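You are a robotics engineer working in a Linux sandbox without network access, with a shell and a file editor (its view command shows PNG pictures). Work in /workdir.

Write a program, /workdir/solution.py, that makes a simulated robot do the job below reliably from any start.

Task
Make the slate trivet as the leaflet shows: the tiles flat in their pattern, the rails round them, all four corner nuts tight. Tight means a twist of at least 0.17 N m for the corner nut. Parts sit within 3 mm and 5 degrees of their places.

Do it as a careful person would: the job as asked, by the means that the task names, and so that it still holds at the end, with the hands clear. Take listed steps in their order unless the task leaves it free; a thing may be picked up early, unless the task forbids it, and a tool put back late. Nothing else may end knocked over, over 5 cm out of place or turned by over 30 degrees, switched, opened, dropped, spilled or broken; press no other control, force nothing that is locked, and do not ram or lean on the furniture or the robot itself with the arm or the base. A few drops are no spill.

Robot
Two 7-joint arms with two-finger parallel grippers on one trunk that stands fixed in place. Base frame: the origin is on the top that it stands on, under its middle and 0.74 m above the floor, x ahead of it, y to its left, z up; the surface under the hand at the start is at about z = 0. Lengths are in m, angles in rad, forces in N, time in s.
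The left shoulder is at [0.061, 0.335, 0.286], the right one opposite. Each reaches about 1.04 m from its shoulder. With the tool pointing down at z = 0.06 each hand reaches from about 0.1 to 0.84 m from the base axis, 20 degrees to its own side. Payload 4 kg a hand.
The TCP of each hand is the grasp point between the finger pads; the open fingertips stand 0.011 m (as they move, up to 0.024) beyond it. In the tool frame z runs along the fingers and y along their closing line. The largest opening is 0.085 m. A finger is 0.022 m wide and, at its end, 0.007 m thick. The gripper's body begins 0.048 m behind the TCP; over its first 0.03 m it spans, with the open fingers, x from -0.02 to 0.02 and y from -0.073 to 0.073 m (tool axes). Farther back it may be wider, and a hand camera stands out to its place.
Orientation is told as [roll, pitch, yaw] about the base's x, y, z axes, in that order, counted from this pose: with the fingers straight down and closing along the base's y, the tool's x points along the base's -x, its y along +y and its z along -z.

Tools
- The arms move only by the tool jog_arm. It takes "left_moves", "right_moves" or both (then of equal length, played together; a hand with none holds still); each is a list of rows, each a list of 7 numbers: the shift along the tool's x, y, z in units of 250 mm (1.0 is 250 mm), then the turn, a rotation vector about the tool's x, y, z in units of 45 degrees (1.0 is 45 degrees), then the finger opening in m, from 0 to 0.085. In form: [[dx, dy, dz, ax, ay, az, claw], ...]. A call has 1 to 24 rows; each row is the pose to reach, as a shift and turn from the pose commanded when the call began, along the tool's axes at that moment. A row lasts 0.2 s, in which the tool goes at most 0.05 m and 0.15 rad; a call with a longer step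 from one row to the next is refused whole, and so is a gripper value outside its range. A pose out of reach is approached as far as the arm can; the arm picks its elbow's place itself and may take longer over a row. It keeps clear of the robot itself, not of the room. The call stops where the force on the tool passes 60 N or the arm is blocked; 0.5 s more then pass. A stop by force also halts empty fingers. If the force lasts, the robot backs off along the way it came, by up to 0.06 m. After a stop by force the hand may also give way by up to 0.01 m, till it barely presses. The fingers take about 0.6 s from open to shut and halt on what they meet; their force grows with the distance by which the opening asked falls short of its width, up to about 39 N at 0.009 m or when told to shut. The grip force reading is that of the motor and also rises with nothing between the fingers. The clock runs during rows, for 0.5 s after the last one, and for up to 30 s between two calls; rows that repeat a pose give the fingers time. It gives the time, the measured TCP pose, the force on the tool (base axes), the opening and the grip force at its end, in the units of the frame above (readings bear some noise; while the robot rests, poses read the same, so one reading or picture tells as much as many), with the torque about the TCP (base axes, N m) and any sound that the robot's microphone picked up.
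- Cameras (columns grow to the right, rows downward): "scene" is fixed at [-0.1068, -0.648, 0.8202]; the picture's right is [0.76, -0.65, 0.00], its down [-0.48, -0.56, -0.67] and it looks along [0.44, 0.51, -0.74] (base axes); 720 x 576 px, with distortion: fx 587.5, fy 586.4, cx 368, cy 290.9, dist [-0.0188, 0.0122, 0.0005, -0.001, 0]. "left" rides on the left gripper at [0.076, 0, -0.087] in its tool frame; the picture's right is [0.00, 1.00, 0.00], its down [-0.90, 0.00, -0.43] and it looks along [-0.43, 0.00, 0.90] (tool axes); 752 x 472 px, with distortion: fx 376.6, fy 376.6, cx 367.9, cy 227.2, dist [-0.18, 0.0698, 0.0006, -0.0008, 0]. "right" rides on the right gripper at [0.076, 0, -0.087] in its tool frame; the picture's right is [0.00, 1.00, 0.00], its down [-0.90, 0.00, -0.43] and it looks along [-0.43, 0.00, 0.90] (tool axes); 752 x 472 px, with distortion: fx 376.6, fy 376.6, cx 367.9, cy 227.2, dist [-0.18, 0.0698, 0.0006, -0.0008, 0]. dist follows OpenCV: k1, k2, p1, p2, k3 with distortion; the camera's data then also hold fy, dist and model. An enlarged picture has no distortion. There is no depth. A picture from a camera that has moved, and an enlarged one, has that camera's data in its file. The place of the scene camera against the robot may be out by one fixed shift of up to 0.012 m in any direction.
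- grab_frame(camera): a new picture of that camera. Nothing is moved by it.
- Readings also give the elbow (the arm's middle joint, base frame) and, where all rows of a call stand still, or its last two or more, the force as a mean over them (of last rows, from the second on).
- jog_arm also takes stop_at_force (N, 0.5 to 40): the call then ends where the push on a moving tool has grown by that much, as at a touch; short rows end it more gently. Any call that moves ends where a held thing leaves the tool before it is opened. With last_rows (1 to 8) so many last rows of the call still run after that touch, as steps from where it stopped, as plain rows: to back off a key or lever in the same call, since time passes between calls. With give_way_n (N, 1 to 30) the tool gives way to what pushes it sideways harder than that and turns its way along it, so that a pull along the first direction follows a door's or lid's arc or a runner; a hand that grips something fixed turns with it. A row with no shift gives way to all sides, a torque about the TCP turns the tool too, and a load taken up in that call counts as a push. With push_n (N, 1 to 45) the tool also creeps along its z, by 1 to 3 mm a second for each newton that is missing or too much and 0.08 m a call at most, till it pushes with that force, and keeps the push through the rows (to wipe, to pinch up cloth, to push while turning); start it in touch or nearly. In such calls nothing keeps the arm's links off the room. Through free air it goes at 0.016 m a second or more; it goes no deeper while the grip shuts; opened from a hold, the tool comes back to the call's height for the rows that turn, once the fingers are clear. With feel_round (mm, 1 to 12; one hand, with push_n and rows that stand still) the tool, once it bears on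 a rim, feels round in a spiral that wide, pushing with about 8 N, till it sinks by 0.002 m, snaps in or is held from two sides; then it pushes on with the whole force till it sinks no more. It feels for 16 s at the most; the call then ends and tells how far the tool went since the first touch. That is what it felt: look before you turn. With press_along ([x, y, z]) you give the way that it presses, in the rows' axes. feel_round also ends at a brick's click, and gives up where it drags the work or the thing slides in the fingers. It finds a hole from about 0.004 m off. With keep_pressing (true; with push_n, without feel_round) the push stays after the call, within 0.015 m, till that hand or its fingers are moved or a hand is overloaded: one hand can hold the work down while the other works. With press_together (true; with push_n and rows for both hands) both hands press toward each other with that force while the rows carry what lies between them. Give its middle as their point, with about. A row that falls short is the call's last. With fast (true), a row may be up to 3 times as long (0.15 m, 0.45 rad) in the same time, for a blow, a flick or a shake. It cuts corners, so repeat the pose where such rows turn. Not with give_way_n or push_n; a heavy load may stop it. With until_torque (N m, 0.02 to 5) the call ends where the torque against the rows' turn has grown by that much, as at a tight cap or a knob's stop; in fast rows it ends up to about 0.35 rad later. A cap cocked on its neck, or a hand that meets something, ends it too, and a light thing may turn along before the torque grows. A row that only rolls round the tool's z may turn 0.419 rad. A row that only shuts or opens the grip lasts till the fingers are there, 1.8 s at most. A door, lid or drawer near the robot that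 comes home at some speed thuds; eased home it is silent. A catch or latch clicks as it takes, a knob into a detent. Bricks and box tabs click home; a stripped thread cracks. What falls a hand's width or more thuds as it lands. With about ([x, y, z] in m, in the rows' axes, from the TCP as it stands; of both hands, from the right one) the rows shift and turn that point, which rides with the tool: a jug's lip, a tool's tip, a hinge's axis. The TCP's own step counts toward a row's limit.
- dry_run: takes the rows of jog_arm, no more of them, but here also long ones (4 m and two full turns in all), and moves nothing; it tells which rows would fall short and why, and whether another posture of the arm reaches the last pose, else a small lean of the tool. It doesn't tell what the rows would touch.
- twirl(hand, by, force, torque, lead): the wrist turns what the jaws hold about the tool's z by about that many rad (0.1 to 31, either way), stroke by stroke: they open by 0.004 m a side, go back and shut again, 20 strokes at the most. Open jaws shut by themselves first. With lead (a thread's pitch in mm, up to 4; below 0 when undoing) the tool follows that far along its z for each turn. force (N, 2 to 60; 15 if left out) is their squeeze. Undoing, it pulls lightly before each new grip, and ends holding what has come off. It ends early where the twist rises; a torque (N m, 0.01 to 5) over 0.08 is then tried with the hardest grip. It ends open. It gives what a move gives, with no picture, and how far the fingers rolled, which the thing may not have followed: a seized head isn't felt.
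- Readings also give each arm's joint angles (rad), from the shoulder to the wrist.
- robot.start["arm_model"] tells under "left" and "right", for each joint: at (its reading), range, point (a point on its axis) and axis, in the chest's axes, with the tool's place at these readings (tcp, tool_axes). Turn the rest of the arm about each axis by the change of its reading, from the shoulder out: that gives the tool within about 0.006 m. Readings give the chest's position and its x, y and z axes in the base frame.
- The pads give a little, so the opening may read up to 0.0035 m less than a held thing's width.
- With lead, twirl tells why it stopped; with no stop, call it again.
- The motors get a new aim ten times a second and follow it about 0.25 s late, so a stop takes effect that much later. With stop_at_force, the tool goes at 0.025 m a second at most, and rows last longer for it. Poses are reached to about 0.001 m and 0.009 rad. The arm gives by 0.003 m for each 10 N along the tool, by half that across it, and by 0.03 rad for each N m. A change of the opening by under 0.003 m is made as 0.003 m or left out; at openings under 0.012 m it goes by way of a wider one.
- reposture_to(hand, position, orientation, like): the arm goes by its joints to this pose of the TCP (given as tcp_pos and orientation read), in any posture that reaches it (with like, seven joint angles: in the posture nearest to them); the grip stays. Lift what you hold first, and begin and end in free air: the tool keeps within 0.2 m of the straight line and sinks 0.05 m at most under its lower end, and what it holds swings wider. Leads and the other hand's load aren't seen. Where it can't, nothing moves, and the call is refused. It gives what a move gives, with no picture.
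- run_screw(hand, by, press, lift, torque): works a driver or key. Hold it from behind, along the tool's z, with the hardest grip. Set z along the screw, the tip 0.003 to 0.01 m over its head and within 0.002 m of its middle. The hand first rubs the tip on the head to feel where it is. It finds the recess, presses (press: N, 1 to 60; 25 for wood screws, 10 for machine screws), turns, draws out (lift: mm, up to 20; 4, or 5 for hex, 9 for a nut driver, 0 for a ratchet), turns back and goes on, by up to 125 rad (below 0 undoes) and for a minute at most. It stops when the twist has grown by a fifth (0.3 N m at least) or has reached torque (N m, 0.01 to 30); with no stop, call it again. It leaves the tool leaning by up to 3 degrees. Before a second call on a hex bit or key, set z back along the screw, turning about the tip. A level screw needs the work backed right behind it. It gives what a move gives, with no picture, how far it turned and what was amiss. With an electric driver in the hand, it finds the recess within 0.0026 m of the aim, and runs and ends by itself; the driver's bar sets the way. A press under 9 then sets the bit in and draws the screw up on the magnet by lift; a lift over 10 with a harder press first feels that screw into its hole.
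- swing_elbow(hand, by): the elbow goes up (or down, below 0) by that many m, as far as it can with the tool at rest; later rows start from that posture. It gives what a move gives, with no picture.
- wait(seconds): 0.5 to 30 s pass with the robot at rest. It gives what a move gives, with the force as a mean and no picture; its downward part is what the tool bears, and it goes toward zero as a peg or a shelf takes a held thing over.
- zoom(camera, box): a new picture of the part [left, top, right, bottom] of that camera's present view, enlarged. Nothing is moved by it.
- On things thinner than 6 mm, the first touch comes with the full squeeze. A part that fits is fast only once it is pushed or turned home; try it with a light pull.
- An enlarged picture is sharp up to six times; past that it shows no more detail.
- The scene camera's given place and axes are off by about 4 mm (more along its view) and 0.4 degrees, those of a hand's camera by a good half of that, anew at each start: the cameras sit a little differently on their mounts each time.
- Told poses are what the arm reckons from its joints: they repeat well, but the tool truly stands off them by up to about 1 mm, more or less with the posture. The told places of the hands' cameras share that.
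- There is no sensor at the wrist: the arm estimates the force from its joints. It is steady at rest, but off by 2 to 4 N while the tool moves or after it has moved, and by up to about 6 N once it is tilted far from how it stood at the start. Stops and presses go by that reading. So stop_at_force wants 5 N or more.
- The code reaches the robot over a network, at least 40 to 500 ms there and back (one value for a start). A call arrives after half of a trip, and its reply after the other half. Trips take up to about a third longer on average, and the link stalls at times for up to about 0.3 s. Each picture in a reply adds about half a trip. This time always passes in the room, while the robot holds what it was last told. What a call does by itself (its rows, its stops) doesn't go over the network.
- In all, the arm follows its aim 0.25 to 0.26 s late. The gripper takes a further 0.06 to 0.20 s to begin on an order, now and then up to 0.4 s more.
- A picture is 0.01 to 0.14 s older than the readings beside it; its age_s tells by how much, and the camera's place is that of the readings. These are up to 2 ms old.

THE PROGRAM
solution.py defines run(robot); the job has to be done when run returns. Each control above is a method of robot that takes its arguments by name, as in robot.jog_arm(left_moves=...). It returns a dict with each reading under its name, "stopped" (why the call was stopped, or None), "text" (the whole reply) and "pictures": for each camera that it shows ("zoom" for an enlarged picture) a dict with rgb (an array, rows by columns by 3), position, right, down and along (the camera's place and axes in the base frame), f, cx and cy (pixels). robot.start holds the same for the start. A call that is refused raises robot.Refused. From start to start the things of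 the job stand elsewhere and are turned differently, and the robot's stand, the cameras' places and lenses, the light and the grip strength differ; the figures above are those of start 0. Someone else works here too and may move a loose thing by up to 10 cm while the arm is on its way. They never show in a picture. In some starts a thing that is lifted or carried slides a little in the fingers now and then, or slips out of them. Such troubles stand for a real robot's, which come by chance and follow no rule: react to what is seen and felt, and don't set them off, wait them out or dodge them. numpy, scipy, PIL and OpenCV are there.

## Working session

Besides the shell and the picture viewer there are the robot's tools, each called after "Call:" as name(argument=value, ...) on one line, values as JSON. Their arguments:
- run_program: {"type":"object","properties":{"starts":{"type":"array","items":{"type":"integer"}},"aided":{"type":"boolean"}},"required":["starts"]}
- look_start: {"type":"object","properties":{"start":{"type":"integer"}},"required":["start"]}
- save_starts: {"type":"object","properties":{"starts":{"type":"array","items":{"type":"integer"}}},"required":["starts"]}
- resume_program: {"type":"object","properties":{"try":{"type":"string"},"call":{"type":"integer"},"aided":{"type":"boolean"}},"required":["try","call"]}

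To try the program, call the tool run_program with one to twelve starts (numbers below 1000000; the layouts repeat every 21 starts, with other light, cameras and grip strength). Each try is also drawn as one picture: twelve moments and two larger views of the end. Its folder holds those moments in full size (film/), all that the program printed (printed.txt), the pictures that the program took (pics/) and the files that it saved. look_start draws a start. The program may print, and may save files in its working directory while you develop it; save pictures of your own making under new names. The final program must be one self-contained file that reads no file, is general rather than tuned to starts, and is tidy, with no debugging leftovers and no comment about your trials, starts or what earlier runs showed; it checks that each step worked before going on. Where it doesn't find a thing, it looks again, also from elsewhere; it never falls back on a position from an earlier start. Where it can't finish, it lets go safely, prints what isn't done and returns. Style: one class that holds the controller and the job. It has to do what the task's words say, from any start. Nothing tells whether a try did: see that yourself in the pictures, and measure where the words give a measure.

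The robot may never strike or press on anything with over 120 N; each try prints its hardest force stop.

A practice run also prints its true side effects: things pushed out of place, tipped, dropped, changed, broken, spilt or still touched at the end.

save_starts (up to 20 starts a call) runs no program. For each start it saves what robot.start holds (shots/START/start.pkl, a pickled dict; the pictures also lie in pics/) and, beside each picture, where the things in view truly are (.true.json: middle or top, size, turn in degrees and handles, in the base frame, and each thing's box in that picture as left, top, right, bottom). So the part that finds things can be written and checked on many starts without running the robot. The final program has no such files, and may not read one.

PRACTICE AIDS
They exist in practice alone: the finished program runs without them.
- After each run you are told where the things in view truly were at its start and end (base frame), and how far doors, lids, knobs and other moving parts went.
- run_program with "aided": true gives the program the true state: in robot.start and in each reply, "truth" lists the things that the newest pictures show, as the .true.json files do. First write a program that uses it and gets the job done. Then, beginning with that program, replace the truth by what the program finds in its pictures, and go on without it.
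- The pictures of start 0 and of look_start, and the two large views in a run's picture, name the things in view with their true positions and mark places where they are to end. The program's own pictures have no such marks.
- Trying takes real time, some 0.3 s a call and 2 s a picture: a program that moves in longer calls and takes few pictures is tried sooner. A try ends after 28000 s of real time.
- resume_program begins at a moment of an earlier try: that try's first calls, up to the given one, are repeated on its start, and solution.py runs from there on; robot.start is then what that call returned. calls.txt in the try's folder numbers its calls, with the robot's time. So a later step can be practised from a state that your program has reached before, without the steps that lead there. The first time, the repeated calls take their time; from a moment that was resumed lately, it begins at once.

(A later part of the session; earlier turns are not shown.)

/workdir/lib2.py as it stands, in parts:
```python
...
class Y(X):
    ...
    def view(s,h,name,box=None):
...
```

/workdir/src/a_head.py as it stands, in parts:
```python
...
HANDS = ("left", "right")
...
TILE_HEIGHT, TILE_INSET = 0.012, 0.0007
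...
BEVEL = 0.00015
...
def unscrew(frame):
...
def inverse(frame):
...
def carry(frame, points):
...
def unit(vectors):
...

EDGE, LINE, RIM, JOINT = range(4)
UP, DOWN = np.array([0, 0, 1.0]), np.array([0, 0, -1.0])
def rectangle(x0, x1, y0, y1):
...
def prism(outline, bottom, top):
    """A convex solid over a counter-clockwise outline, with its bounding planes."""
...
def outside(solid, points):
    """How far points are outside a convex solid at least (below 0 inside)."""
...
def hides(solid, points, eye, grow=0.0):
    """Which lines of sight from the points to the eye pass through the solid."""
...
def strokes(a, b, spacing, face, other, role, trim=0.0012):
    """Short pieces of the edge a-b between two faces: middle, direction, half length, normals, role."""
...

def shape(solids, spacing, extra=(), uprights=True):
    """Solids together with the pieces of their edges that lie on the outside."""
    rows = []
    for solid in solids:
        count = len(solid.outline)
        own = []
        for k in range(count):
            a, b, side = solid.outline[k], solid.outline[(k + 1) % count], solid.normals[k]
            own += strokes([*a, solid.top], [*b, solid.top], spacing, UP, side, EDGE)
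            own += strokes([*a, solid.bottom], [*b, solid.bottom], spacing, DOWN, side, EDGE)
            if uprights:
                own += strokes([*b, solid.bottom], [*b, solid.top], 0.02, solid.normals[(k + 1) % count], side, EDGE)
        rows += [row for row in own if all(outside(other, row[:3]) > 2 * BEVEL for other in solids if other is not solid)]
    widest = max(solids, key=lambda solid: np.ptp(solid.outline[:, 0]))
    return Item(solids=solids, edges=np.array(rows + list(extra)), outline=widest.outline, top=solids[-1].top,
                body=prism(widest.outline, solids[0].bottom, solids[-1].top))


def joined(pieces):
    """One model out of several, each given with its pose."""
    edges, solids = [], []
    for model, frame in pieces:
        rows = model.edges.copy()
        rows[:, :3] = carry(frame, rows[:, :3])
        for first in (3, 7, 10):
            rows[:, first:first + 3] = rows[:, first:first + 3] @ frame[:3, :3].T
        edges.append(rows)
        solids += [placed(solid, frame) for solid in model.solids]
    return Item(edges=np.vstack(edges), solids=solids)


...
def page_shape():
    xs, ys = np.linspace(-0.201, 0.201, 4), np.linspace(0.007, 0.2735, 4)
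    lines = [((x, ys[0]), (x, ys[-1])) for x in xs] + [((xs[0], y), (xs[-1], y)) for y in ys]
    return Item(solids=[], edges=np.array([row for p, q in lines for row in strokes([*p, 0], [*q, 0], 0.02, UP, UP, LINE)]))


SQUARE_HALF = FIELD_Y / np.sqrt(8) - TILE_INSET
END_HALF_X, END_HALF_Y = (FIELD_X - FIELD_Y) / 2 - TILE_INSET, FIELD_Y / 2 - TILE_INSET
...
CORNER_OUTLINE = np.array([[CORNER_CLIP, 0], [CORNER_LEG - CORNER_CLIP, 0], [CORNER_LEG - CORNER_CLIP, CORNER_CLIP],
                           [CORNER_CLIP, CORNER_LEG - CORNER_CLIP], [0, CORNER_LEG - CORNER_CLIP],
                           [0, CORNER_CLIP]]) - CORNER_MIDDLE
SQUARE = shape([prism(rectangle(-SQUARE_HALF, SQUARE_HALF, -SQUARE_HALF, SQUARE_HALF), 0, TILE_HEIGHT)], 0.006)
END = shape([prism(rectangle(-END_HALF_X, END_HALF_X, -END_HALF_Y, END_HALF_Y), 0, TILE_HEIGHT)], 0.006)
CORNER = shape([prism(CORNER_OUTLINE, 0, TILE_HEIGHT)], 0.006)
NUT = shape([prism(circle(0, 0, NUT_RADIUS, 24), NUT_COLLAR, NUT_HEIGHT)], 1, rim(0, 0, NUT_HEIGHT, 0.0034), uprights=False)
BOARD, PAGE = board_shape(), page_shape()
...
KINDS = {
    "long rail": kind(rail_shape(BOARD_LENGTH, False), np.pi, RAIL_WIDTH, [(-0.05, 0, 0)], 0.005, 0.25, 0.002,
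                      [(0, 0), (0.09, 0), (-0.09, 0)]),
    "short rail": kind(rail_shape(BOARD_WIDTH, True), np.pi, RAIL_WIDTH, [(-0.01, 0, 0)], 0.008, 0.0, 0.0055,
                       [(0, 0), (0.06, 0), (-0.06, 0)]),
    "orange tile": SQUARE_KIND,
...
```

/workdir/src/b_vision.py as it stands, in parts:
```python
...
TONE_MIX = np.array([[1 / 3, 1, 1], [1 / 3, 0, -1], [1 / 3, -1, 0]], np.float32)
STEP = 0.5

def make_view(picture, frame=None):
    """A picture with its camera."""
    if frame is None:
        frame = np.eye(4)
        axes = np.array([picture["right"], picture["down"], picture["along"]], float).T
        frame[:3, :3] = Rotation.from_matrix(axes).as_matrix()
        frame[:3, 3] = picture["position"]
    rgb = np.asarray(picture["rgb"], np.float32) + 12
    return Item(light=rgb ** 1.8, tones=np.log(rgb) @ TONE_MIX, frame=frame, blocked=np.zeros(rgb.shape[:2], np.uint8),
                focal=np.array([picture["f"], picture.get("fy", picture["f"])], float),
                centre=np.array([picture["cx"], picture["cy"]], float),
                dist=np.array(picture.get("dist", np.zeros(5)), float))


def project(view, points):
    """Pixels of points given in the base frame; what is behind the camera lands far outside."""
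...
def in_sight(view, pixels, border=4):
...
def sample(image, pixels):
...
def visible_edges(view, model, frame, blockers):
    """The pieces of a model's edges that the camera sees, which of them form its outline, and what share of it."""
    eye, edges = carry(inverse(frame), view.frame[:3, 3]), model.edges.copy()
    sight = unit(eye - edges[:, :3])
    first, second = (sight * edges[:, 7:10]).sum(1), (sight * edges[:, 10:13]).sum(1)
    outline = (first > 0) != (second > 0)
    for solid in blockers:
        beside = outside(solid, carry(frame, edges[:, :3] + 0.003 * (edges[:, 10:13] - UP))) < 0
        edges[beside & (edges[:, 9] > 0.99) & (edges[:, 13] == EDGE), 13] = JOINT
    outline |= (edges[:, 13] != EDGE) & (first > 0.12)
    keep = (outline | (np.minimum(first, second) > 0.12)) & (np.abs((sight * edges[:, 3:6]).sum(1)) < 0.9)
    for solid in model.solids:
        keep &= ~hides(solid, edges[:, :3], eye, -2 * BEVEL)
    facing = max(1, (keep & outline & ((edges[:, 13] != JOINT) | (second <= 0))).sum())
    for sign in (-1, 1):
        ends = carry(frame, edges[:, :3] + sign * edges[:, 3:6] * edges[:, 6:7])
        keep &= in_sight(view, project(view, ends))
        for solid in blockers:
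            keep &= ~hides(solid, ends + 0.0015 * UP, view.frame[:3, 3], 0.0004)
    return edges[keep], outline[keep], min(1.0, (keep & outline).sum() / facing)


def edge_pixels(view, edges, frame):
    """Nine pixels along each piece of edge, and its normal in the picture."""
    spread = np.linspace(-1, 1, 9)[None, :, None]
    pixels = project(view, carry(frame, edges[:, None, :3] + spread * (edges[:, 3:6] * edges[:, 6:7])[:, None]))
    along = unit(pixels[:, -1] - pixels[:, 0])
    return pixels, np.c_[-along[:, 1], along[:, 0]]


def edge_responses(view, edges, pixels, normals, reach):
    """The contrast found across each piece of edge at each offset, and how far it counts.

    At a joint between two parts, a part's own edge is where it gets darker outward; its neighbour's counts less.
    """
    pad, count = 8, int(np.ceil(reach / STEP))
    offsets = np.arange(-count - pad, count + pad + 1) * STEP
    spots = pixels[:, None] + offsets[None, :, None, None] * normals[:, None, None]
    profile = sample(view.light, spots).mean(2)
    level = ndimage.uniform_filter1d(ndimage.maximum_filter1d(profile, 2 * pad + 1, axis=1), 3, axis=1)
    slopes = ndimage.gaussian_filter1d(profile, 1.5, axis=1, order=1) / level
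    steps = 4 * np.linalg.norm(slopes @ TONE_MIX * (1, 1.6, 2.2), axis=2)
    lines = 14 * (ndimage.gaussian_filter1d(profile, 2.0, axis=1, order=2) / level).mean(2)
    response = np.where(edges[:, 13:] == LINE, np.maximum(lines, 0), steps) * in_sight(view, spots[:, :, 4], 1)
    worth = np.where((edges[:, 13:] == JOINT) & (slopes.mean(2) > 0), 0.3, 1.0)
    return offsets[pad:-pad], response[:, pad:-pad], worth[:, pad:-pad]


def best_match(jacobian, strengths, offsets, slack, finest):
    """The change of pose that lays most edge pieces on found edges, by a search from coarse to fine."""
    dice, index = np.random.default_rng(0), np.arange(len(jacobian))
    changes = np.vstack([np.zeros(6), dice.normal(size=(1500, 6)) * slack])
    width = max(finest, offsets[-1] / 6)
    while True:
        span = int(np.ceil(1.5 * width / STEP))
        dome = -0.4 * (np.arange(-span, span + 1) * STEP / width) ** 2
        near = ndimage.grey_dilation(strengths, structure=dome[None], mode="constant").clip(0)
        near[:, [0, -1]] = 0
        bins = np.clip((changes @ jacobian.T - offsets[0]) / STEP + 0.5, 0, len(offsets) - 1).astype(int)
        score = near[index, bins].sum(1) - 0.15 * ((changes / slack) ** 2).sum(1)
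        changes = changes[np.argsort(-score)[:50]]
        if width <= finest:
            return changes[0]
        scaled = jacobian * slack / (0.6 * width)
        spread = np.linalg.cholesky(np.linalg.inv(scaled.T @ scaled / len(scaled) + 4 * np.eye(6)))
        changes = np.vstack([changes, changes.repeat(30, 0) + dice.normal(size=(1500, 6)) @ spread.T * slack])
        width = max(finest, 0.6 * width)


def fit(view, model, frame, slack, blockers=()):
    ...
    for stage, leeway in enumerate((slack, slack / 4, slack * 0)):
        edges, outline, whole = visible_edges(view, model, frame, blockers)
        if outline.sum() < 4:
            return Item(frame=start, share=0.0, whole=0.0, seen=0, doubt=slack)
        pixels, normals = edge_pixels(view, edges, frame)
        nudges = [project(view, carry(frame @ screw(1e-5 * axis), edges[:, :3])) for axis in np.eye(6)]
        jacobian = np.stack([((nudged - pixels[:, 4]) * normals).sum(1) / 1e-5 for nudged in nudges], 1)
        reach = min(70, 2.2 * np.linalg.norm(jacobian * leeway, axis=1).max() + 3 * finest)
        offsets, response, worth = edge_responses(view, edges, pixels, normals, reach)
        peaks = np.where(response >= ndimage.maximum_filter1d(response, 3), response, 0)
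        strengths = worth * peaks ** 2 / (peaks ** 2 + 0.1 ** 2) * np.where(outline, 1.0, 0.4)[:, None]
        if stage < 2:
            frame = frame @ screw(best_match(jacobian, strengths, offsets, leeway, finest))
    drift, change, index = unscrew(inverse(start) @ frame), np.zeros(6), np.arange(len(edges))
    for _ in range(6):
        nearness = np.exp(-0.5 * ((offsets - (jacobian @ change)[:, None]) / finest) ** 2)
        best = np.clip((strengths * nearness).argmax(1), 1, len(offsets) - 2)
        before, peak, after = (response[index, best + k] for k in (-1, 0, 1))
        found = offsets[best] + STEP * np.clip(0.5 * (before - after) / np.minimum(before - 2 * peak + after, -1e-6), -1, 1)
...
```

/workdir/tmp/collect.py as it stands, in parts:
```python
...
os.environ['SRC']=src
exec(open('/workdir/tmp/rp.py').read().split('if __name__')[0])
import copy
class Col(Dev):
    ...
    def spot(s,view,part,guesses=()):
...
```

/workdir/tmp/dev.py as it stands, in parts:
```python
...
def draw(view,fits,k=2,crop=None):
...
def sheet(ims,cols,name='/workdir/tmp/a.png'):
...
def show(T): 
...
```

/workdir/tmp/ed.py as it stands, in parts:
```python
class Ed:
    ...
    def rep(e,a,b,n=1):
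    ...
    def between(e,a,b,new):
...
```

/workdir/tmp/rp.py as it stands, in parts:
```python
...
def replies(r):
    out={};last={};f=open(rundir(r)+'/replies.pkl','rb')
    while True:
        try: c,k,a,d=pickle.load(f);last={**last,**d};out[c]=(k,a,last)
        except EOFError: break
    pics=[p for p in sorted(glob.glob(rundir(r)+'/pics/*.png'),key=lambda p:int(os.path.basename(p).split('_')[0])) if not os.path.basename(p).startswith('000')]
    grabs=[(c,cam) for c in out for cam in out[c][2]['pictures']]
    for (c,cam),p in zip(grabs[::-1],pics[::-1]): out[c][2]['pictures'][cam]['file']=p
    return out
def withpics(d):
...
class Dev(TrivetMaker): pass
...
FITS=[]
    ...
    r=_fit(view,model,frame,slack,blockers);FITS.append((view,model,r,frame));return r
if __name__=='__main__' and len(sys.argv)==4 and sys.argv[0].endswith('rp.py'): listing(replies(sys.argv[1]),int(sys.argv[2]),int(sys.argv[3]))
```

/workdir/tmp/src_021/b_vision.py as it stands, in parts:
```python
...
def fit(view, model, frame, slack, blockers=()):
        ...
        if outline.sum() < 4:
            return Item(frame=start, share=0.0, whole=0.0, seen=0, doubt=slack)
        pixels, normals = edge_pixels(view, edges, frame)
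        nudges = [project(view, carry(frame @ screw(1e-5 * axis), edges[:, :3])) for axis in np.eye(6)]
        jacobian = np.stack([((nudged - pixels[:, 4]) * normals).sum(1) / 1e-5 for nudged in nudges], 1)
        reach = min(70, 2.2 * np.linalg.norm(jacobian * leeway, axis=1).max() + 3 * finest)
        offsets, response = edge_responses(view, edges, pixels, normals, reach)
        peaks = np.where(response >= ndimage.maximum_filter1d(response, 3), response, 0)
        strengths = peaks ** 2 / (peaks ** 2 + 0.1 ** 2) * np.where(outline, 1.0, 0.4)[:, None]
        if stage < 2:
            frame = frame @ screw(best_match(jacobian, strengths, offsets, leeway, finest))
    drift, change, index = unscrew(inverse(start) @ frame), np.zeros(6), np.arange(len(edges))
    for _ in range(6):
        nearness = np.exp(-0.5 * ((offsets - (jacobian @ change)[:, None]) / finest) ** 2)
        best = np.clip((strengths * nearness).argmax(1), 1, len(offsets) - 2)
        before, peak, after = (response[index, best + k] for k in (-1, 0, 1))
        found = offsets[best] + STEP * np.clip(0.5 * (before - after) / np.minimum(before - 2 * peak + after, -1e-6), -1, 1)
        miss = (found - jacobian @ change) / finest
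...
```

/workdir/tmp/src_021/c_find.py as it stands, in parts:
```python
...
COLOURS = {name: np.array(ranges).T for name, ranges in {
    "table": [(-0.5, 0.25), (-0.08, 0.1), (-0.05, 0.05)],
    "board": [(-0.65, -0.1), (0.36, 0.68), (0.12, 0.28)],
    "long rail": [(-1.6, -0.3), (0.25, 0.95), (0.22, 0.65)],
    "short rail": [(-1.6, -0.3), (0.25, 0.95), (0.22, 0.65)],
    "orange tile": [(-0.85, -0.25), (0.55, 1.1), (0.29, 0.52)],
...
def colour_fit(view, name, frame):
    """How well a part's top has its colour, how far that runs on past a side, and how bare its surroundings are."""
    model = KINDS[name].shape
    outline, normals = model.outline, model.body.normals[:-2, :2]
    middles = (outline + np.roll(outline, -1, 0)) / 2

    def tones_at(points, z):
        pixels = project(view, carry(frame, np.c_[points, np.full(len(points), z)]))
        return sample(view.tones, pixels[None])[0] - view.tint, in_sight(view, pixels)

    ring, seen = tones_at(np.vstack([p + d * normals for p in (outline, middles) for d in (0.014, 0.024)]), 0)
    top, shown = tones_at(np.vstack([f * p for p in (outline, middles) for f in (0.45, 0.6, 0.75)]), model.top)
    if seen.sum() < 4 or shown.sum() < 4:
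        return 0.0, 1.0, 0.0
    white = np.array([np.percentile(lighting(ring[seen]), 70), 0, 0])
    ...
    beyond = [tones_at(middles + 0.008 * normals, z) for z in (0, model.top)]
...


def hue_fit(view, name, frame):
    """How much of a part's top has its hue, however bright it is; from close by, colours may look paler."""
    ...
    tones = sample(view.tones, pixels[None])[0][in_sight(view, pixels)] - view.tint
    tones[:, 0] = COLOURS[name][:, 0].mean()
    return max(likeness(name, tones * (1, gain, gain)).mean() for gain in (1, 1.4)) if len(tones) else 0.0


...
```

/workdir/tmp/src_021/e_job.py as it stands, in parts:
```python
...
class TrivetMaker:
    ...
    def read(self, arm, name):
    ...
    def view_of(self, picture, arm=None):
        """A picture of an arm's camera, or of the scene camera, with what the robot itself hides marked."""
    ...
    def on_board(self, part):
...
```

```bash
cd /workdir && python - <<'P'
exec(open('tmp/ed.py').read())
with Ed('src/a_head.py') as e:
    e.rep('EDGE, LINE, RIM, JOINT = range(4)','EDGE, LINE, RIM = range(3)')
    e.rep('''def shape(solids, spacing, extra=(), uprights=True):
    """Solids together with the pieces of their edges that lie on the outside."""''','''def shape(solids, spacing, extra=(), uprights=True, plain=False):
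    """Solids together with the pieces of their edges that lie on the outside; a plain shape has one even colour."""''')
    e.rep("body=prism(widest.outline, solids[0].bottom, solids[-1].top))","body=prism(widest.outline, solids[0].bottom, solids[-1].top), plain=plain)")
    e.rep("return Item(edges=np.vstack(edges), solids=solids)","return Item(edges=np.vstack(edges), solids=solids, plain=False)")
    e.rep("    return Item(solids=[], edges=np.array([row for p, q in lines for row in strokes([*p, 0], [*q, 0], 0.02, UP, UP, LINE)]))",
          "    rows = [row for p, q in lines for row in strokes([*p, 0], [*q, 0], 0.02, UP, UP, LINE)]\n    return Item(edges=np.array(rows), solids=[], plain=False)")
    e.between("SQUARE = shape(","NUT = shape",'''SQUARE, END, CORNER = (shape([prism(outline, 0, TILE_HEIGHT)], 0.006, plain=True) for outline in (
    rectangle(-SQUARE_HALF, SQUARE_HALF, -SQUARE_HALF, SQUARE_HALF),
    rectangle(-END_HALF_X, END_HALF_X, -END_HALF_Y, END_HALF_Y), CORNER_OUTLINE))
''')
with Ed('src/b_vision.py') as e:
    e.between('''    eye, edges = carry(inverse(frame)''','''def edge_pixels''','''    eye, edges = carry(inverse(frame), view.frame[:3, 3]), model.edges
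    sight = unit(eye - edges[:, :3])
    first, second = (sight * edges[:, 7:10]).sum(1), (sight * edges[:, 10:13]).sum(1)
    outline = ((first > 0) != (second > 0)) | ((edges[:, 13] != EDGE) & (first > 0.12))
    keep = np.abs((sight * edges[:, 3:6]).sum(1)) < 0.9
    for solid in model.solids:
        keep &= ~hides(solid, edges[:, :3], eye, -2 * BEVEL)
    facing = max(1, (keep & outline).sum())
    # Where a neighbour hides a side, the top edge over that side is all that shows of the outline.
    for solid in blockers:
        hemmed = outside(solid, carry(frame, edges[:, :3] + 0.003 * (edges[:, 10:13] - UP))) < 0
        outline |= hemmed & (edges[:, 9] > 0.99) & (first > 0.12)
    keep &= outline | (np.minimum(first, second) > 0.12)
    for sign in (-1, 1):
        ends = carry(frame, edges[:, :3] + sign * edges[:, 3:6] * edges[:, 6:7])
        keep &= in_sight(view, project(view, ends))
        for solid in blockers:
            keep &= ~hides(solid, ends + 0.0015 * UP, view.frame[:3, 3], 0.0004)
    return edges[keep], outline[keep], min(1.0, (keep & outline).sum() / facing)


''')
    e.between('def edge_pixels','def best_match','''def edge_pixels(view, edges, frame):
    """Nine pixels along each piece of edge, and its normal in the picture, which points away from the model's middle."""
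    spread = np.linspace(-1, 1, 9)[None, :, None]
    pixels = project(view, carry(frame, edges[:, None, :3] + spread * (edges[:, 3:6] * edges[:, 6:7])[:, None]))
    normals = unit(pixels[:, -1] - pixels[:, 0])[:, ::-1] * (-1, 1)
    inward = ((pixels[:, 4] - project(view, frame[:3, 3])) * normals).sum(1, keepdims=True) < 0
    return pixels, np.where(inward, -normals, normals)


def edge_responses(view, edges, pixels, normals, reach):
    """The contrast found across each piece of edge at each offset, and the tones just inside of that."""
    pad, count = 8, int(np.ceil(reach / STEP))
    offsets = np.arange(-count - pad, count + pad + 1) * STEP
    spots = pixels[:, None] + offsets[None, :, None, None] * normals[:, None, None]
    profile = sample(view.light, spots).mean(2)
    level = ndimage.uniform_filter1d(ndimage.maximum_filter1d(profile, 2 * pad + 1, axis=1), 3, axis=1)
    slopes = ndimage.gaussian_filter1d(profile, 1.5, axis=1, order=1) / level
    steps = 4 * np.linalg.norm(slopes @ TONE_MIX * (1, 1.6, 2.2), axis=2)
    lines = 14 * (ndimage.gaussian_filter1d(profile, 2.0, axis=1, order=2) / level).mean(2)
    response = np.where(edges[:, 13:] == LINE, np.maximum(lines, 0), steps) * in_sight(view, spots[:, :, 4], 1)
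    return offsets[pad:-pad], response[:, pad:-pad], np.log(profile[:, pad - 4:-pad - 4]) @ TONE_MIX / GAMMA


def top_tones(view, model, frame):
    """The tones at those of some points spread over a part's top that are in sight."""
    ring = np.vstack([model.outline, (model.outline + np.roll(model.outline, -1, 0)) / 2])
    points = np.vstack([np.c_[share * ring, np.full(len(ring), model.top)] for share in (0.45, 0.6, 0.75)])
    pixels = project(view, carry(frame, points))
    return sample(view.tones, pixels[None])[0][in_sight(view, pixels)]


def belonging(view, model, frame, edges, inner):
    """How far each edge found counts: that of a plain model has its colour inside, unlike a shadow's or a neighbour's."""
    own = top_tones(view, model, frame) if model.plain else []
    if len(own) < 4:
        return np.ones(inner.shape[:2])
    unlike = (inner - np.median(own, 0)) / (0.35, 0.12, 0.08)
    unlike[..., 0] *= edges[:, 9:10] > 0.99
    return 0.25 + 0.75 * np.exp(-0.5 * (unlike ** 2).sum(2))


''')
    e.rep("STEP = 0.5","GAMMA, STEP = 1.8, 0.5")
    e.rep("light=rgb ** 1.8","light=rgb ** GAMMA")
    e.rep("offsets, response, worth = edge_responses","offsets, response, inner = edge_responses")
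    e.rep("strengths = worth * peaks ** 2 / (peaks ** 2 + 0.1 ** 2) * np.where(outline, 1.0, 0.4)[:, None]",
          "strengths = peaks ** 2 / (peaks ** 2 + 0.1 ** 2) * np.where(outline, 1.0, 0.4)[:, None]\n        strengths *= belonging(view, model, frame, edges, inner)")
with Ed('src/c_find.py') as e:
    e.between('''    model = KINDS[name].shape
    ring = np.vstack([model.outline, (model''','''    tones[:, 0] = COLOURS''','''    tones = top_tones(view, KINDS[name].shape, frame) - view.tint
''')
P
cat > tmp/cs.py <<'P'
# helpers for stored cases
exec(open('/workdir/tmp/rp.py').read().split("if __name__")[0])
RS={}
def cases(kind,runs=None):
    for f in sorted(glob.glob('/workdir/tmp/cases/*.pkl')):
        if runs and os.path.basename(f)[:-4] not in runs: continue
        for b in pickle.load(open(f,'rb')):
            d=pickle.loads(b)
            if d['kind']==kind: yield d
def setup(d):
    if d['run'] not in RS: RS.clear();RS[d['run']]=replies(d['run'])
    j=Dev.__new__(Dev);vars(j).update(d['state']);arm=j.arms[HANDS.index(d['hand'])]
    r=withpics(RS[d['run']][d['call']][2]);FITS.clear()
    return j,arm,j.view_of(r['pictures'][d['hand']],arm)
def crop(v,res,text,k=2,w=190,h=140):
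    p=project(v,res[0].frame[:3,3]).astype(int);keep=v.rgb;v.rgb=255*(v.rgb/255)**.6
    x0,y0=np.clip(p[0]-w,0,752-2*w),np.clip(p[1]-h,0,472-2*h)
    im=np.ascontiguousarray(draw(v,res,k,(x0,y0,x0+2*w,y0+2*h)));v.rgb=keep;cv2.putText(im,text,(4,20),0,.6,(255,255,0),2);return im
P
cat > tmp/e_spot.py <<'P'
exec(open('/workdir/tmp/cs.py').read())
ims=[];rows=[]
for d in cases('spot',sys.argv[1:]):
    j,arm,v=setup(d);p=d['part'];ok=j.spot(v,p,d['guesses']);r=next((f[2] for f in FITS if f[2].frame is p.frame),max((f[2] for f in FITS),key=lambda r:r.share))
    ch=unscrew(inverse(d['old'])@p.frame);tag=f"{d['run']}:{d['call']} {p.name}"
    rows.append((r.share,r.whole,j.on_board(p),'tile' in p.name))
    if not ok or r.share<.75 or (d['ok'] and np.hypot(*ch[:2])>.0007):
        print(tag,'old',d['ok'],'new',ok,'sh %.2f wh %.2f hue %.2f'%(r.share,r.whole,hue_fit(v,p.name,r.frame)),'change',(1000*ch[:3]).round(1),show(inverse(j.board)@r.frame) if j.on_board(p) else '',flush=True)
        ims.append(crop(v,[r],tag,2,125,100))
rows=np.array(rows)
for on in (0,1):
    for t in (0,1): x=rows[(rows[:,2]==on)&(rows[:,3]==t)];print(on,t,len(x),np.percentile(x[:,0],[0,5,25,50]).round(2),np.percentile(x[:,1],[0,5,25,50]).round(2))
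sheet(ims[:16],4);sheet(ims[16:32] or ims,4,'tmp/b.png')
P
time python tmp/e_spot.py
```

```text
21_0:177 beige tile old True new True sh 0.70 wh 1.00 hue 1.00 change [-0.  0.  0.] [90.0 -30.0 0.1 | 0.00 0.00 90.04]
21_0:201 beige tile old True new True sh 0.74 wh 1.00 hue 1.00 change [-0.1  0.2 -0.3] [46.3 46.2 -0.1 | 0.05 -0.04 -179.90]
21_0:243 beige tile old True new True sh 0.70 wh 1.00 hue 1.00 change [-0.  -1.8  0. ] [-47.8 45.0 0.1 | -0.00 -0.00 -89.97]
21_0:249 beige tile old True new True sh 0.96 wh 0.68 hue 1.00 change [-4.  0.  0.] [-46.8 49.2 0.0 | -0.00 0.00 -89.93]
21_0:255 beige tile old True new True sh 0.96 wh 0.68 hue 1.00 change [-4.1 -0.   0. ] [-46.7 49.5 -0.0 | -0.00 -0.00 -90.04]
21_0:275 black tile old True new True sh 1.00 wh 1.00 hue 1.00 change [-1.5  0.  -0. ] [-88.8 -33.3 -0.1 | 0.00 0.00 -179.86]
21_0:280 black tile old True new True sh 0.83 wh 0.68 hue 1.00 change [-1.7 -0.2  0.2] [-88.8 -34.9 -0.2 | 0.08 0.13 -179.92]
21_0:298 black tile old True new True sh 0.71 wh 1.00 hue 1.00 change [-1.5  0.  -0.1] [87.9 33.8 -0.1 | 0.00 0.00 0.35]
21_0:360 beige tile old True new True sh 1.00 wh 0.73 hue 1.00 change [-2.  2. -0.] [-46.7 47.7 -0.0 | -0.00 -0.00 -89.87]
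21_0:376 black tile old True new True sh 0.93 wh 0.82 hue 1.00 change [-0.4  2.5  0.1] [89.0 36.3 0.1 | 0.00 -0.00 0.08]
21_0:383 black tile old True new True sh 0.93 wh 0.82 hue 1.00 change [-0.5  2.5  0.1] [89.0 36.3 -0.0 | 0.00 -0.00 0.09]
21_0:396 black tile old True new True sh 0.89 wh 0.82 hue 1.00 change [-0.5  2.4  0.1] [89.1 36.3 -0.1 | -0.00 -0.00 -0.07]
21_0:431 black tile old True new True sh 1.00 wh 0.82 hue 1.00 change [1.4 0.  0.1] [112.8 36.1 -0.4 | -0.00 -0.00 0.06]
21_0:455 black tile old True new True sh 1.00 wh 0.82 hue 1.00 change [-0.   0.8  0. ] [107.0 36.2 0.1 | 0.00 0.00 -0.49]
21_0:460 black tile old True new True sh 0.71 wh 1.00 hue 1.00 change [0.2 2.5 0. ] [90.9 36.3 -0.1 | 0.00 -0.00 -0.08]
21_0:472 black tile old True new True sh 1.00 wh 0.97 hue 1.00 change [ 0.2  2.3 -0. ] [90.8 36.2 -0.3 | 0.00 0.00 -0.07]
21_0:490 black tile old True new True sh 0.90 wh 1.00 hue 1.00 change [ 0.1 -2.1 -0.1] [90.4 33.9 -0.4 | -0.00 0.00 -0.04]
21_0:523 short rail old True new True sh 0.93 wh 0.88 hue 0.68 change [ 1.9  0.  -0.1] [-125.3 -1.8 -0.0 | 0.00 -0.00 -89.95]
21_11:254 beige tile old False new False sh 0.00 wh 1.00 hue 0.00 change [0. 0. 0.] 
21_11:278 beige tile old True new True sh 0.93 wh 0.73 hue 1.00 change [ 0.7 -0.7  0. ] [-46.5 -47.3 0.2 | -0.00 -0.00 0.52]
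21_11:296 black tile old False new False sh 0.59 wh 1.00 hue 1.00 change [0. 0. 0.] [87.3 33.0 -0.1 | -0.00 0.00 -0.08]
21_13:170 green tile old True new True sh 0.75 wh 1.00 hue 1.00 change [-1.7 -0.1 -0.6] [-34.2 0.7 0.2 | -0.00 0.00 -134.89]
21_13:227 beige tile old True new True sh 0.72 wh 1.00 hue 1.00 change [-0. -0.  0.] [87.8 -30.5 0.1 | 0.00 0.00 89.84]
21_15:109 orange tile old True new True sh 0.84 wh 1.00 hue 1.00 change [ 1.  -0.1 -0.3] [-0.5 -35.0 -0.5 | 0.23 -0.04 -134.83]
21_15:129 green tile old True new True sh 0.75 wh 1.00 hue 1.00 change [ 0.1  1.1 -0.2] [35.3 0.8 0.3 | 0.00 0.00 44.80]
21_15:233 beige tile old True new True sh 0.72 wh 1.00 hue 1.00 change [-0. -0. -0.] [-88.1 -29.8 0.0 | 0.00 -0.00 0.25]
21_15:267 beige tile old True new True sh 0.97 wh 0.95 hue 1.00 change [ 0.8 -0.5 -0.6] [-46.9 45.8 -0.4 | 0.04 0.02 -90.12]
21_15:289 black tile old True new True sh 0.88 wh 1.00 hue 1.00 change [-1.8 -0.  -0.1] [88.7 35.8 0.0 | 0.00 0.00 -0.22]
21_15:308 black tile old True new True sh 0.74 wh 1.00 hue 0.99 change [-1.8  0.  -0. ] [-88.7 -34.1 -0.0 | 0.00 0.00 179.39]
21_15:314 black tile old True new True sh 0.68 wh 1.00 hue 1.00 change [-1.5  0.   0. ] [-88.3 -35.2 -0.1 | -0.00 -0.00 179.54]
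21_15:334 grey tile old True new True sh 1.00 wh 1.00 hue 0.97 change [-1.4  0.  -0. ] [88.0 -34.7 -0.0 | 0.00 -0.00 0.10]
21_15:392 black tile old True new True sh 0.68 wh 1.00 hue 1.00 change [-0.  -0.2 -0.1] [89.9 33.5 -0.1 | -0.00 -0.00 -0.34]
21_15:399 black tile old True new True sh 1.00 wh 1.00 hue 1.00 change [ 0.1 -3.2 -0.2] [90.4 33.3 -0.3 | -0.00 0.00 -0.31]
21_15:413 short rail old True new True sh 0.94 wh 0.83 hue 1.00 change [ 1.2 -0.  -0. ] [-125.2 -0.9 0.2 | -0.00 -0.00 -90.09]
21_18:91 orange tile old True new True sh 0.75 wh 1.00 hue 1.00 change [ 0.1 -1.4  0.1] [0.5 33.8 0.1 | -0.00 -0.00 44.96]
21_18:215 beige tile old True new True sh 0.78 wh 1.00 hue 1.00 change [ 1.8 -1.7 -0.3] [46.4 46.9 0.3 | -0.00 0.00 179.78]
21_18:221 beige tile old True new True sh 1.00 wh 0.70 hue 1.00 change [ 2.2 -2.2  0.1] [45.1 48.1 0.5 | -0.00 0.00 179.91]
21_18:266 black tile old True new True sh 0.68 wh 1.00 hue 1.00 change [-1.4 -0.   0. ] [-88.2 -34.8 -0.1 | -0.00 0.00 -179.76]
21_18:272 black tile old True new True sh 1.00 wh 0.94 hue 1.00 change [-1.6 -0.1 -0. ] [-88.8 -35.4 -0.3 | 0.00 -0.00 -179.70]
21_18:289 black tile old True new True sh 0.71 wh 1.00 hue 1.00 change [-0.7  0.  -0.1] [89.8 34.8 -0.2 | 0.00 0.00 0.14]
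21_18:396 short rail old True new True sh 0.93 wh 0.85 hue 0.61 change [1.6 0.  0.1] [-125.3 -1.2 0.2 | 0.00 -0.00 -89.76]
21_2:52 long rail old True new True sh 0.95 wh 0.88 hue 1.00 change [ 1.  -0.   0.1] [1.9 83.7 -0.3 | -0.00 0.00 -0.14]
21_2:168 green tile old True new True sh 0.84 wh 1.00 hue 1.00 change [-1.3 -0.1 -0.1] [-33.2 -0.5 0.0 | -0.00 -0.00 -135.42]
21_2:192 beige tile old True new True sh 0.72 wh 1.00 hue 1.00 change [ 0. -0. -0.] [89.6 -29.7 0.1 | 0.00 -0.00 90.00]
21_2:232 beige tile old True new True sh 1.00 wh 1.00 hue 1.00 change [-0.9  0.4  0.4] [89.3 30.2 0.3 | 0.00 -0.00 -179.68]
21_2:281 black tile old True new True sh 0.70 wh 0.97 hue 1.00 change [0. 0. 0.] [-90.0 -34.3 -0.1 | -0.00 -0.00 179.86]
21_2:287 black tile old True new True sh 0.70 wh 0.88 hue 1.00 change [ 0.1 -0.2 -0.4] [-90.1 -34.9 -0.5 | 0.02 -0.07 179.87]
21_2:362 grey tile old True new True sh 0.71 wh 1.00 hue 1.00 change [-1.8 -0.   0.1] [-88.7 35.3 -0.1 | 0.00 0.00 179.93]
21_20:157 green tile old True new True sh 0.75 wh 1.00 hue 1.00 change [ 0.   1.1 -0. ] [34.4 0.3 0.2 | -0.00 0.00 44.96]
21_20:219 beige tile old False new False sh 0.44 wh 1.00 hue 0.37 change [0. 0. 0.] 
21_20:299 black tile old True new True sh 0.73 wh 0.76 hue 1.00 change [-1.8  0.   0.1] [-88.4 -36.0 0.2 | 0.00 0.00 179.57]
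21_20:388 black tile old True new True sh 0.72 wh 1.00 hue 1.00 change [-0.1  1.5 -0.2] [90.9 35.7 0.0 | -0.00 0.00 -0.37]
21_20:410 short rail old True new True sh 0.83 wh 0.86 hue 1.00 change [ 0.3 -0.7 -0.1] [124.7 0.3 -0.1 | 0.00 -0.00 90.04]
21_20:414 orange tile old True new True sh 0.86 wh 1.00 hue 0.99 change [ 0.  -0.9 -0. ] [-1.1 -34.4 0.1 | 0.00 -0.00 -135.13]
21_20:426 short rail old True new True sh 0.89 wh 0.83 hue 0.70 change [-1.2 -0.   0. ] [-126.5 -0.2 0.1 | 0.00 0.00 -89.84]
21_4:84 orange tile old True new True sh 0.88 wh 1.00 hue 1.00 change [ 0.9 -0.   0. ] [-0.1 35.3 -0.0 | 0.00 -0.00 44.70]
21_4:161 beige tile old True new True sh 0.95 wh 1.00 hue 1.00 change [-1.8  1.9 -0.1] [48.7 45.3 -0.1 | -0.00 -0.00 179.67]
21_4:176 beige tile old True new True sh 0.72 wh 1.00 hue 1.00 change [-0. -0. -0.] [-89.7 -29.1 0.1 | 0.00 -0.00 -0.76]
21_4:248 black tile old True new True sh 0.68 wh 1.00 hue 1.00 change [-1.8  0.1 -0.1] [-88.7 -34.5 -0.2 | 0.00 -0.00 -179.98]
21_4:255 black tile old True new True sh 1.00 wh 0.50 hue 1.00 change [-2.1 -0.  -0.3] [-88.2 -36.1 -0.4 | -0.02 -0.13 179.98]
21_4:274 black tile old True new True sh 0.68 wh 1.00 hue 1.00 change [-1.8 -0.1  0.1] [87.5 34.6 -0.1 | 0.00 0.00 -0.26]
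21_4:281 black tile old True new True sh 1.00 wh 0.76 hue 1.00 change [-2.3  0.   0. ] [89.1 36.2 -0.1 | -0.00 0.00 -0.38]
21_4:287 black tile old False new False sh 0.62 wh 0.76 hue 1.00 change [0. 0. 0.] [87.2 36.5 0.0 | 0.00 0.00 -0.29]
21_5:290 black tile old True new True sh 0.71 wh 1.00 hue 1.00 change [-1.9 -0.1 -0.1] [-87.1 -35.3 -0.1 | -0.00 0.00 -179.99]
21_5:296 black tile old True new True sh 0.86 wh 0.82 hue 1.00 change [ 1.7  2.9 -1.5] [-90.6 -36.2 -0.1 | -0.00 -0.00 -179.88]
21_5:303 black tile old True new True sh 0.71 wh 1.00 hue 1.00 change [ 2.  -3.3 -0.2] [-91.6 -33.5 1.4 | 0.04 -0.04 179.93]
21_5:331 black tile old True new True sh 0.70 wh 0.79 hue 1.00 change [-0.3 -0.   0.1] [90.0 34.9 -0.1 | -0.00 0.00 -0.61]
21_5:428 short rail old False new False sh 0.57 wh 0.59 hue 0.88 change [0. 0. 0.] 
21_5:834 beige tile old True new True sh 0.97 wh 0.95 hue 1.00 change [ 0.7 -0.6 -0.1] [48.2 -44.0 -0.1 | -0.00 -0.00 89.86]
21_5:866 black tile old True new True sh 0.85 wh 0.79 hue 0.99 change [-0.   1.8  0.1] [90.0 35.8 0.1 | -0.00 0.00 -0.31]
21_5:875 black tile old True new True sh 0.88 wh 0.74 hue 1.00 change [-0.1  1.1  0.1] [90.1 35.8 0.1 | -0.00 0.00 -0.15]
21_7:203 green tile old True new True sh 0.88 wh 1.00 hue 1.00 change [-0.   1.3  0. ] [33.8 0.6 0.2 | -0.00 0.00 44.53]
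21_7:253 beige tile old True new True sh 0.65 wh 1.00 hue 1.00 change [-0.  0.  0.] 
21_7:353 black tile old True new True sh 0.85 wh 1.00 hue 1.00 change [-0.   1.5 -0.1] [110.6 35.7 -0.1 | 0.00 0.00 0.11]
21_7:406 grey tile old False new False sh 0.55 wh 0.32 hue 1.00 change [0. 0. 0.] [-90.5 34.4 -0.0 | 0.00 -0.00 -179.90]
21_8:80 orange tile old True new True sh 0.72 wh 1.00 hue 1.00 change [0.  1.2 0.1] [0.3 -36.2 0.0 | -0.00 0.00 -134.83]
21_8:101 orange tile old True new True sh 0.91 wh 1.00 hue 1.00 change [-1.3  0.   0.2] [-1.4 34.5 0.3 | -0.00 0.00 44.73]
21_8:184 beige tile old False new False sh 0.97 wh 1.00 hue 0.30 change [0. 0. 0.] 
21_8:267 black tile old True new True sh 0.68 wh 1.00 hue 1.00 change [-1.5 -0.   0. ] [-88.8 -34.0 0.0 | 0.00 -0.00 -179.92]
21_8:274 black tile old True new True sh 0.88 wh 1.00 hue 0.99 change [-1.6 -0.4  0. ] [-89.3 -35.8 -0.1 | 0.03 -0.09 -179.73]
21_8:324 grey tile old True new True sh 0.97 wh 1.00 hue 0.58 change [ 0.7 -0.  -0.1] [89.3 -34.5 0.0 | -0.00 -0.00 -0.15]
21_8:355 grey tile old True new True sh 0.69 wh 1.00 hue 0.87 change [-0.3 -0.4  0.2] 
21_8:370 grey tile old True new True sh 0.71 wh 1.00 hue 0.94 change [ 0.1 -0.  -0. ] [-89.8 33.8 -0.1 | -0.00 0.00 -179.81]
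21_8:376 grey tile old True new True sh 0.71 wh 1.00 hue 0.98 change [ 0. -0.  0.] [-90.4 34.3 -0.2 | -0.00 0.00 -179.87]
21_8:391 black tile old False new True sh 0.71 wh 1.00 hue 1.00 change [ 0.5  0.7 -0. ] [89.2 35.9 -0.0 | 0.00 0.00 -0.24]
21_8:408 black tile old True new True sh 0.68 wh 0.82 hue 0.98 change [-0. -0. -0.] [-90.4 -36.3 -0.0 | 0.00 -0.00 -179.48]
21_9:71 orange tile old True new True sh 0.75 wh 1.00 hue 1.00 change [ 0.1 -1.5 -0. ] [-0.8 -32.0 0.1 | -0.00 0.00 -134.92]
21_9:129 green tile old False new False sh 0.00 wh 1.00 hue 0.00 change [0. 0. 0.] 
21_9:261 black tile old True new True sh 0.88 wh 1.00 hue 1.00 change [-1.1 -0.1 -0.1] [-89.2 -35.5 -0.0 | -0.00 0.00 -179.94]
21_9:280 black tile old True new True sh 0.74 wh 1.00 hue 1.00 change [-2.6  0.1  0. ] [87.9 34.6 -0.0 | 0.00 -0.00 0.71]
21_9:286 black tile old True new False sh 0.62 wh 1.00 hue 1.00 change [2.7 1.1 0.2] [87.8 34.8 -0.1 | -0.00 -0.00 0.44]
21_9:298 black tile old True new True sh 0.76 wh 1.00 hue 1.00 change [-3.7 -0.1 -0.1] [86.8 35.0 0.1 | 0.00 0.00 0.75]
21_9:338 grey tile old True new True sh 0.94 wh 1.00 hue 0.99 change [-1.6  0.  -0. ] [88.8 -35.0 0.0 | -0.00 -0.00 -0.08]
21_9:342 black tile old True new True sh 0.62 wh 1.00 hue 1.00 change [-0.1 -0.4  0. ] [88.3 35.4 0.0 | -0.00 0.00 0.28]
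21_9:347 black tile old True new True sh 0.65 wh 0.91 hue 1.00 change [-0.   0.1 -0.2] [86.6 35.3 -0.0 | -0.00 0.00 0.27]
21_9:353 black tile old True new True sh 0.79 wh 1.00 hue 1.00 change [-0.1  2.2 -0.3] [91.0 35.3 0.1 | 0.00 0.07 -0.38]
21_9:364 black tile old False new False sh 0.61 wh 0.82 hue 1.00 change [0. 0. 0.] [86.5 36.1 0.0 | 0.00 0.00 0.09]
0 0 70 [0.57 0.87 0.97 1.  ] [0.59 0.84 1.   1.  ]
0 1 195 [0.   0.85 0.96 1.  ] [0.38 0.44 1.   1.  ]
1 0 52 [0.78 0.86 0.93 0.97] [0.71 0.77 0.86 0.88]
1 1 368 [0.55 0.7  0.85 0.97] [0.32 0.73 0.97 1.  ]
real	0m45.052s
user	0m50.191s
sys	0m0.486s
```

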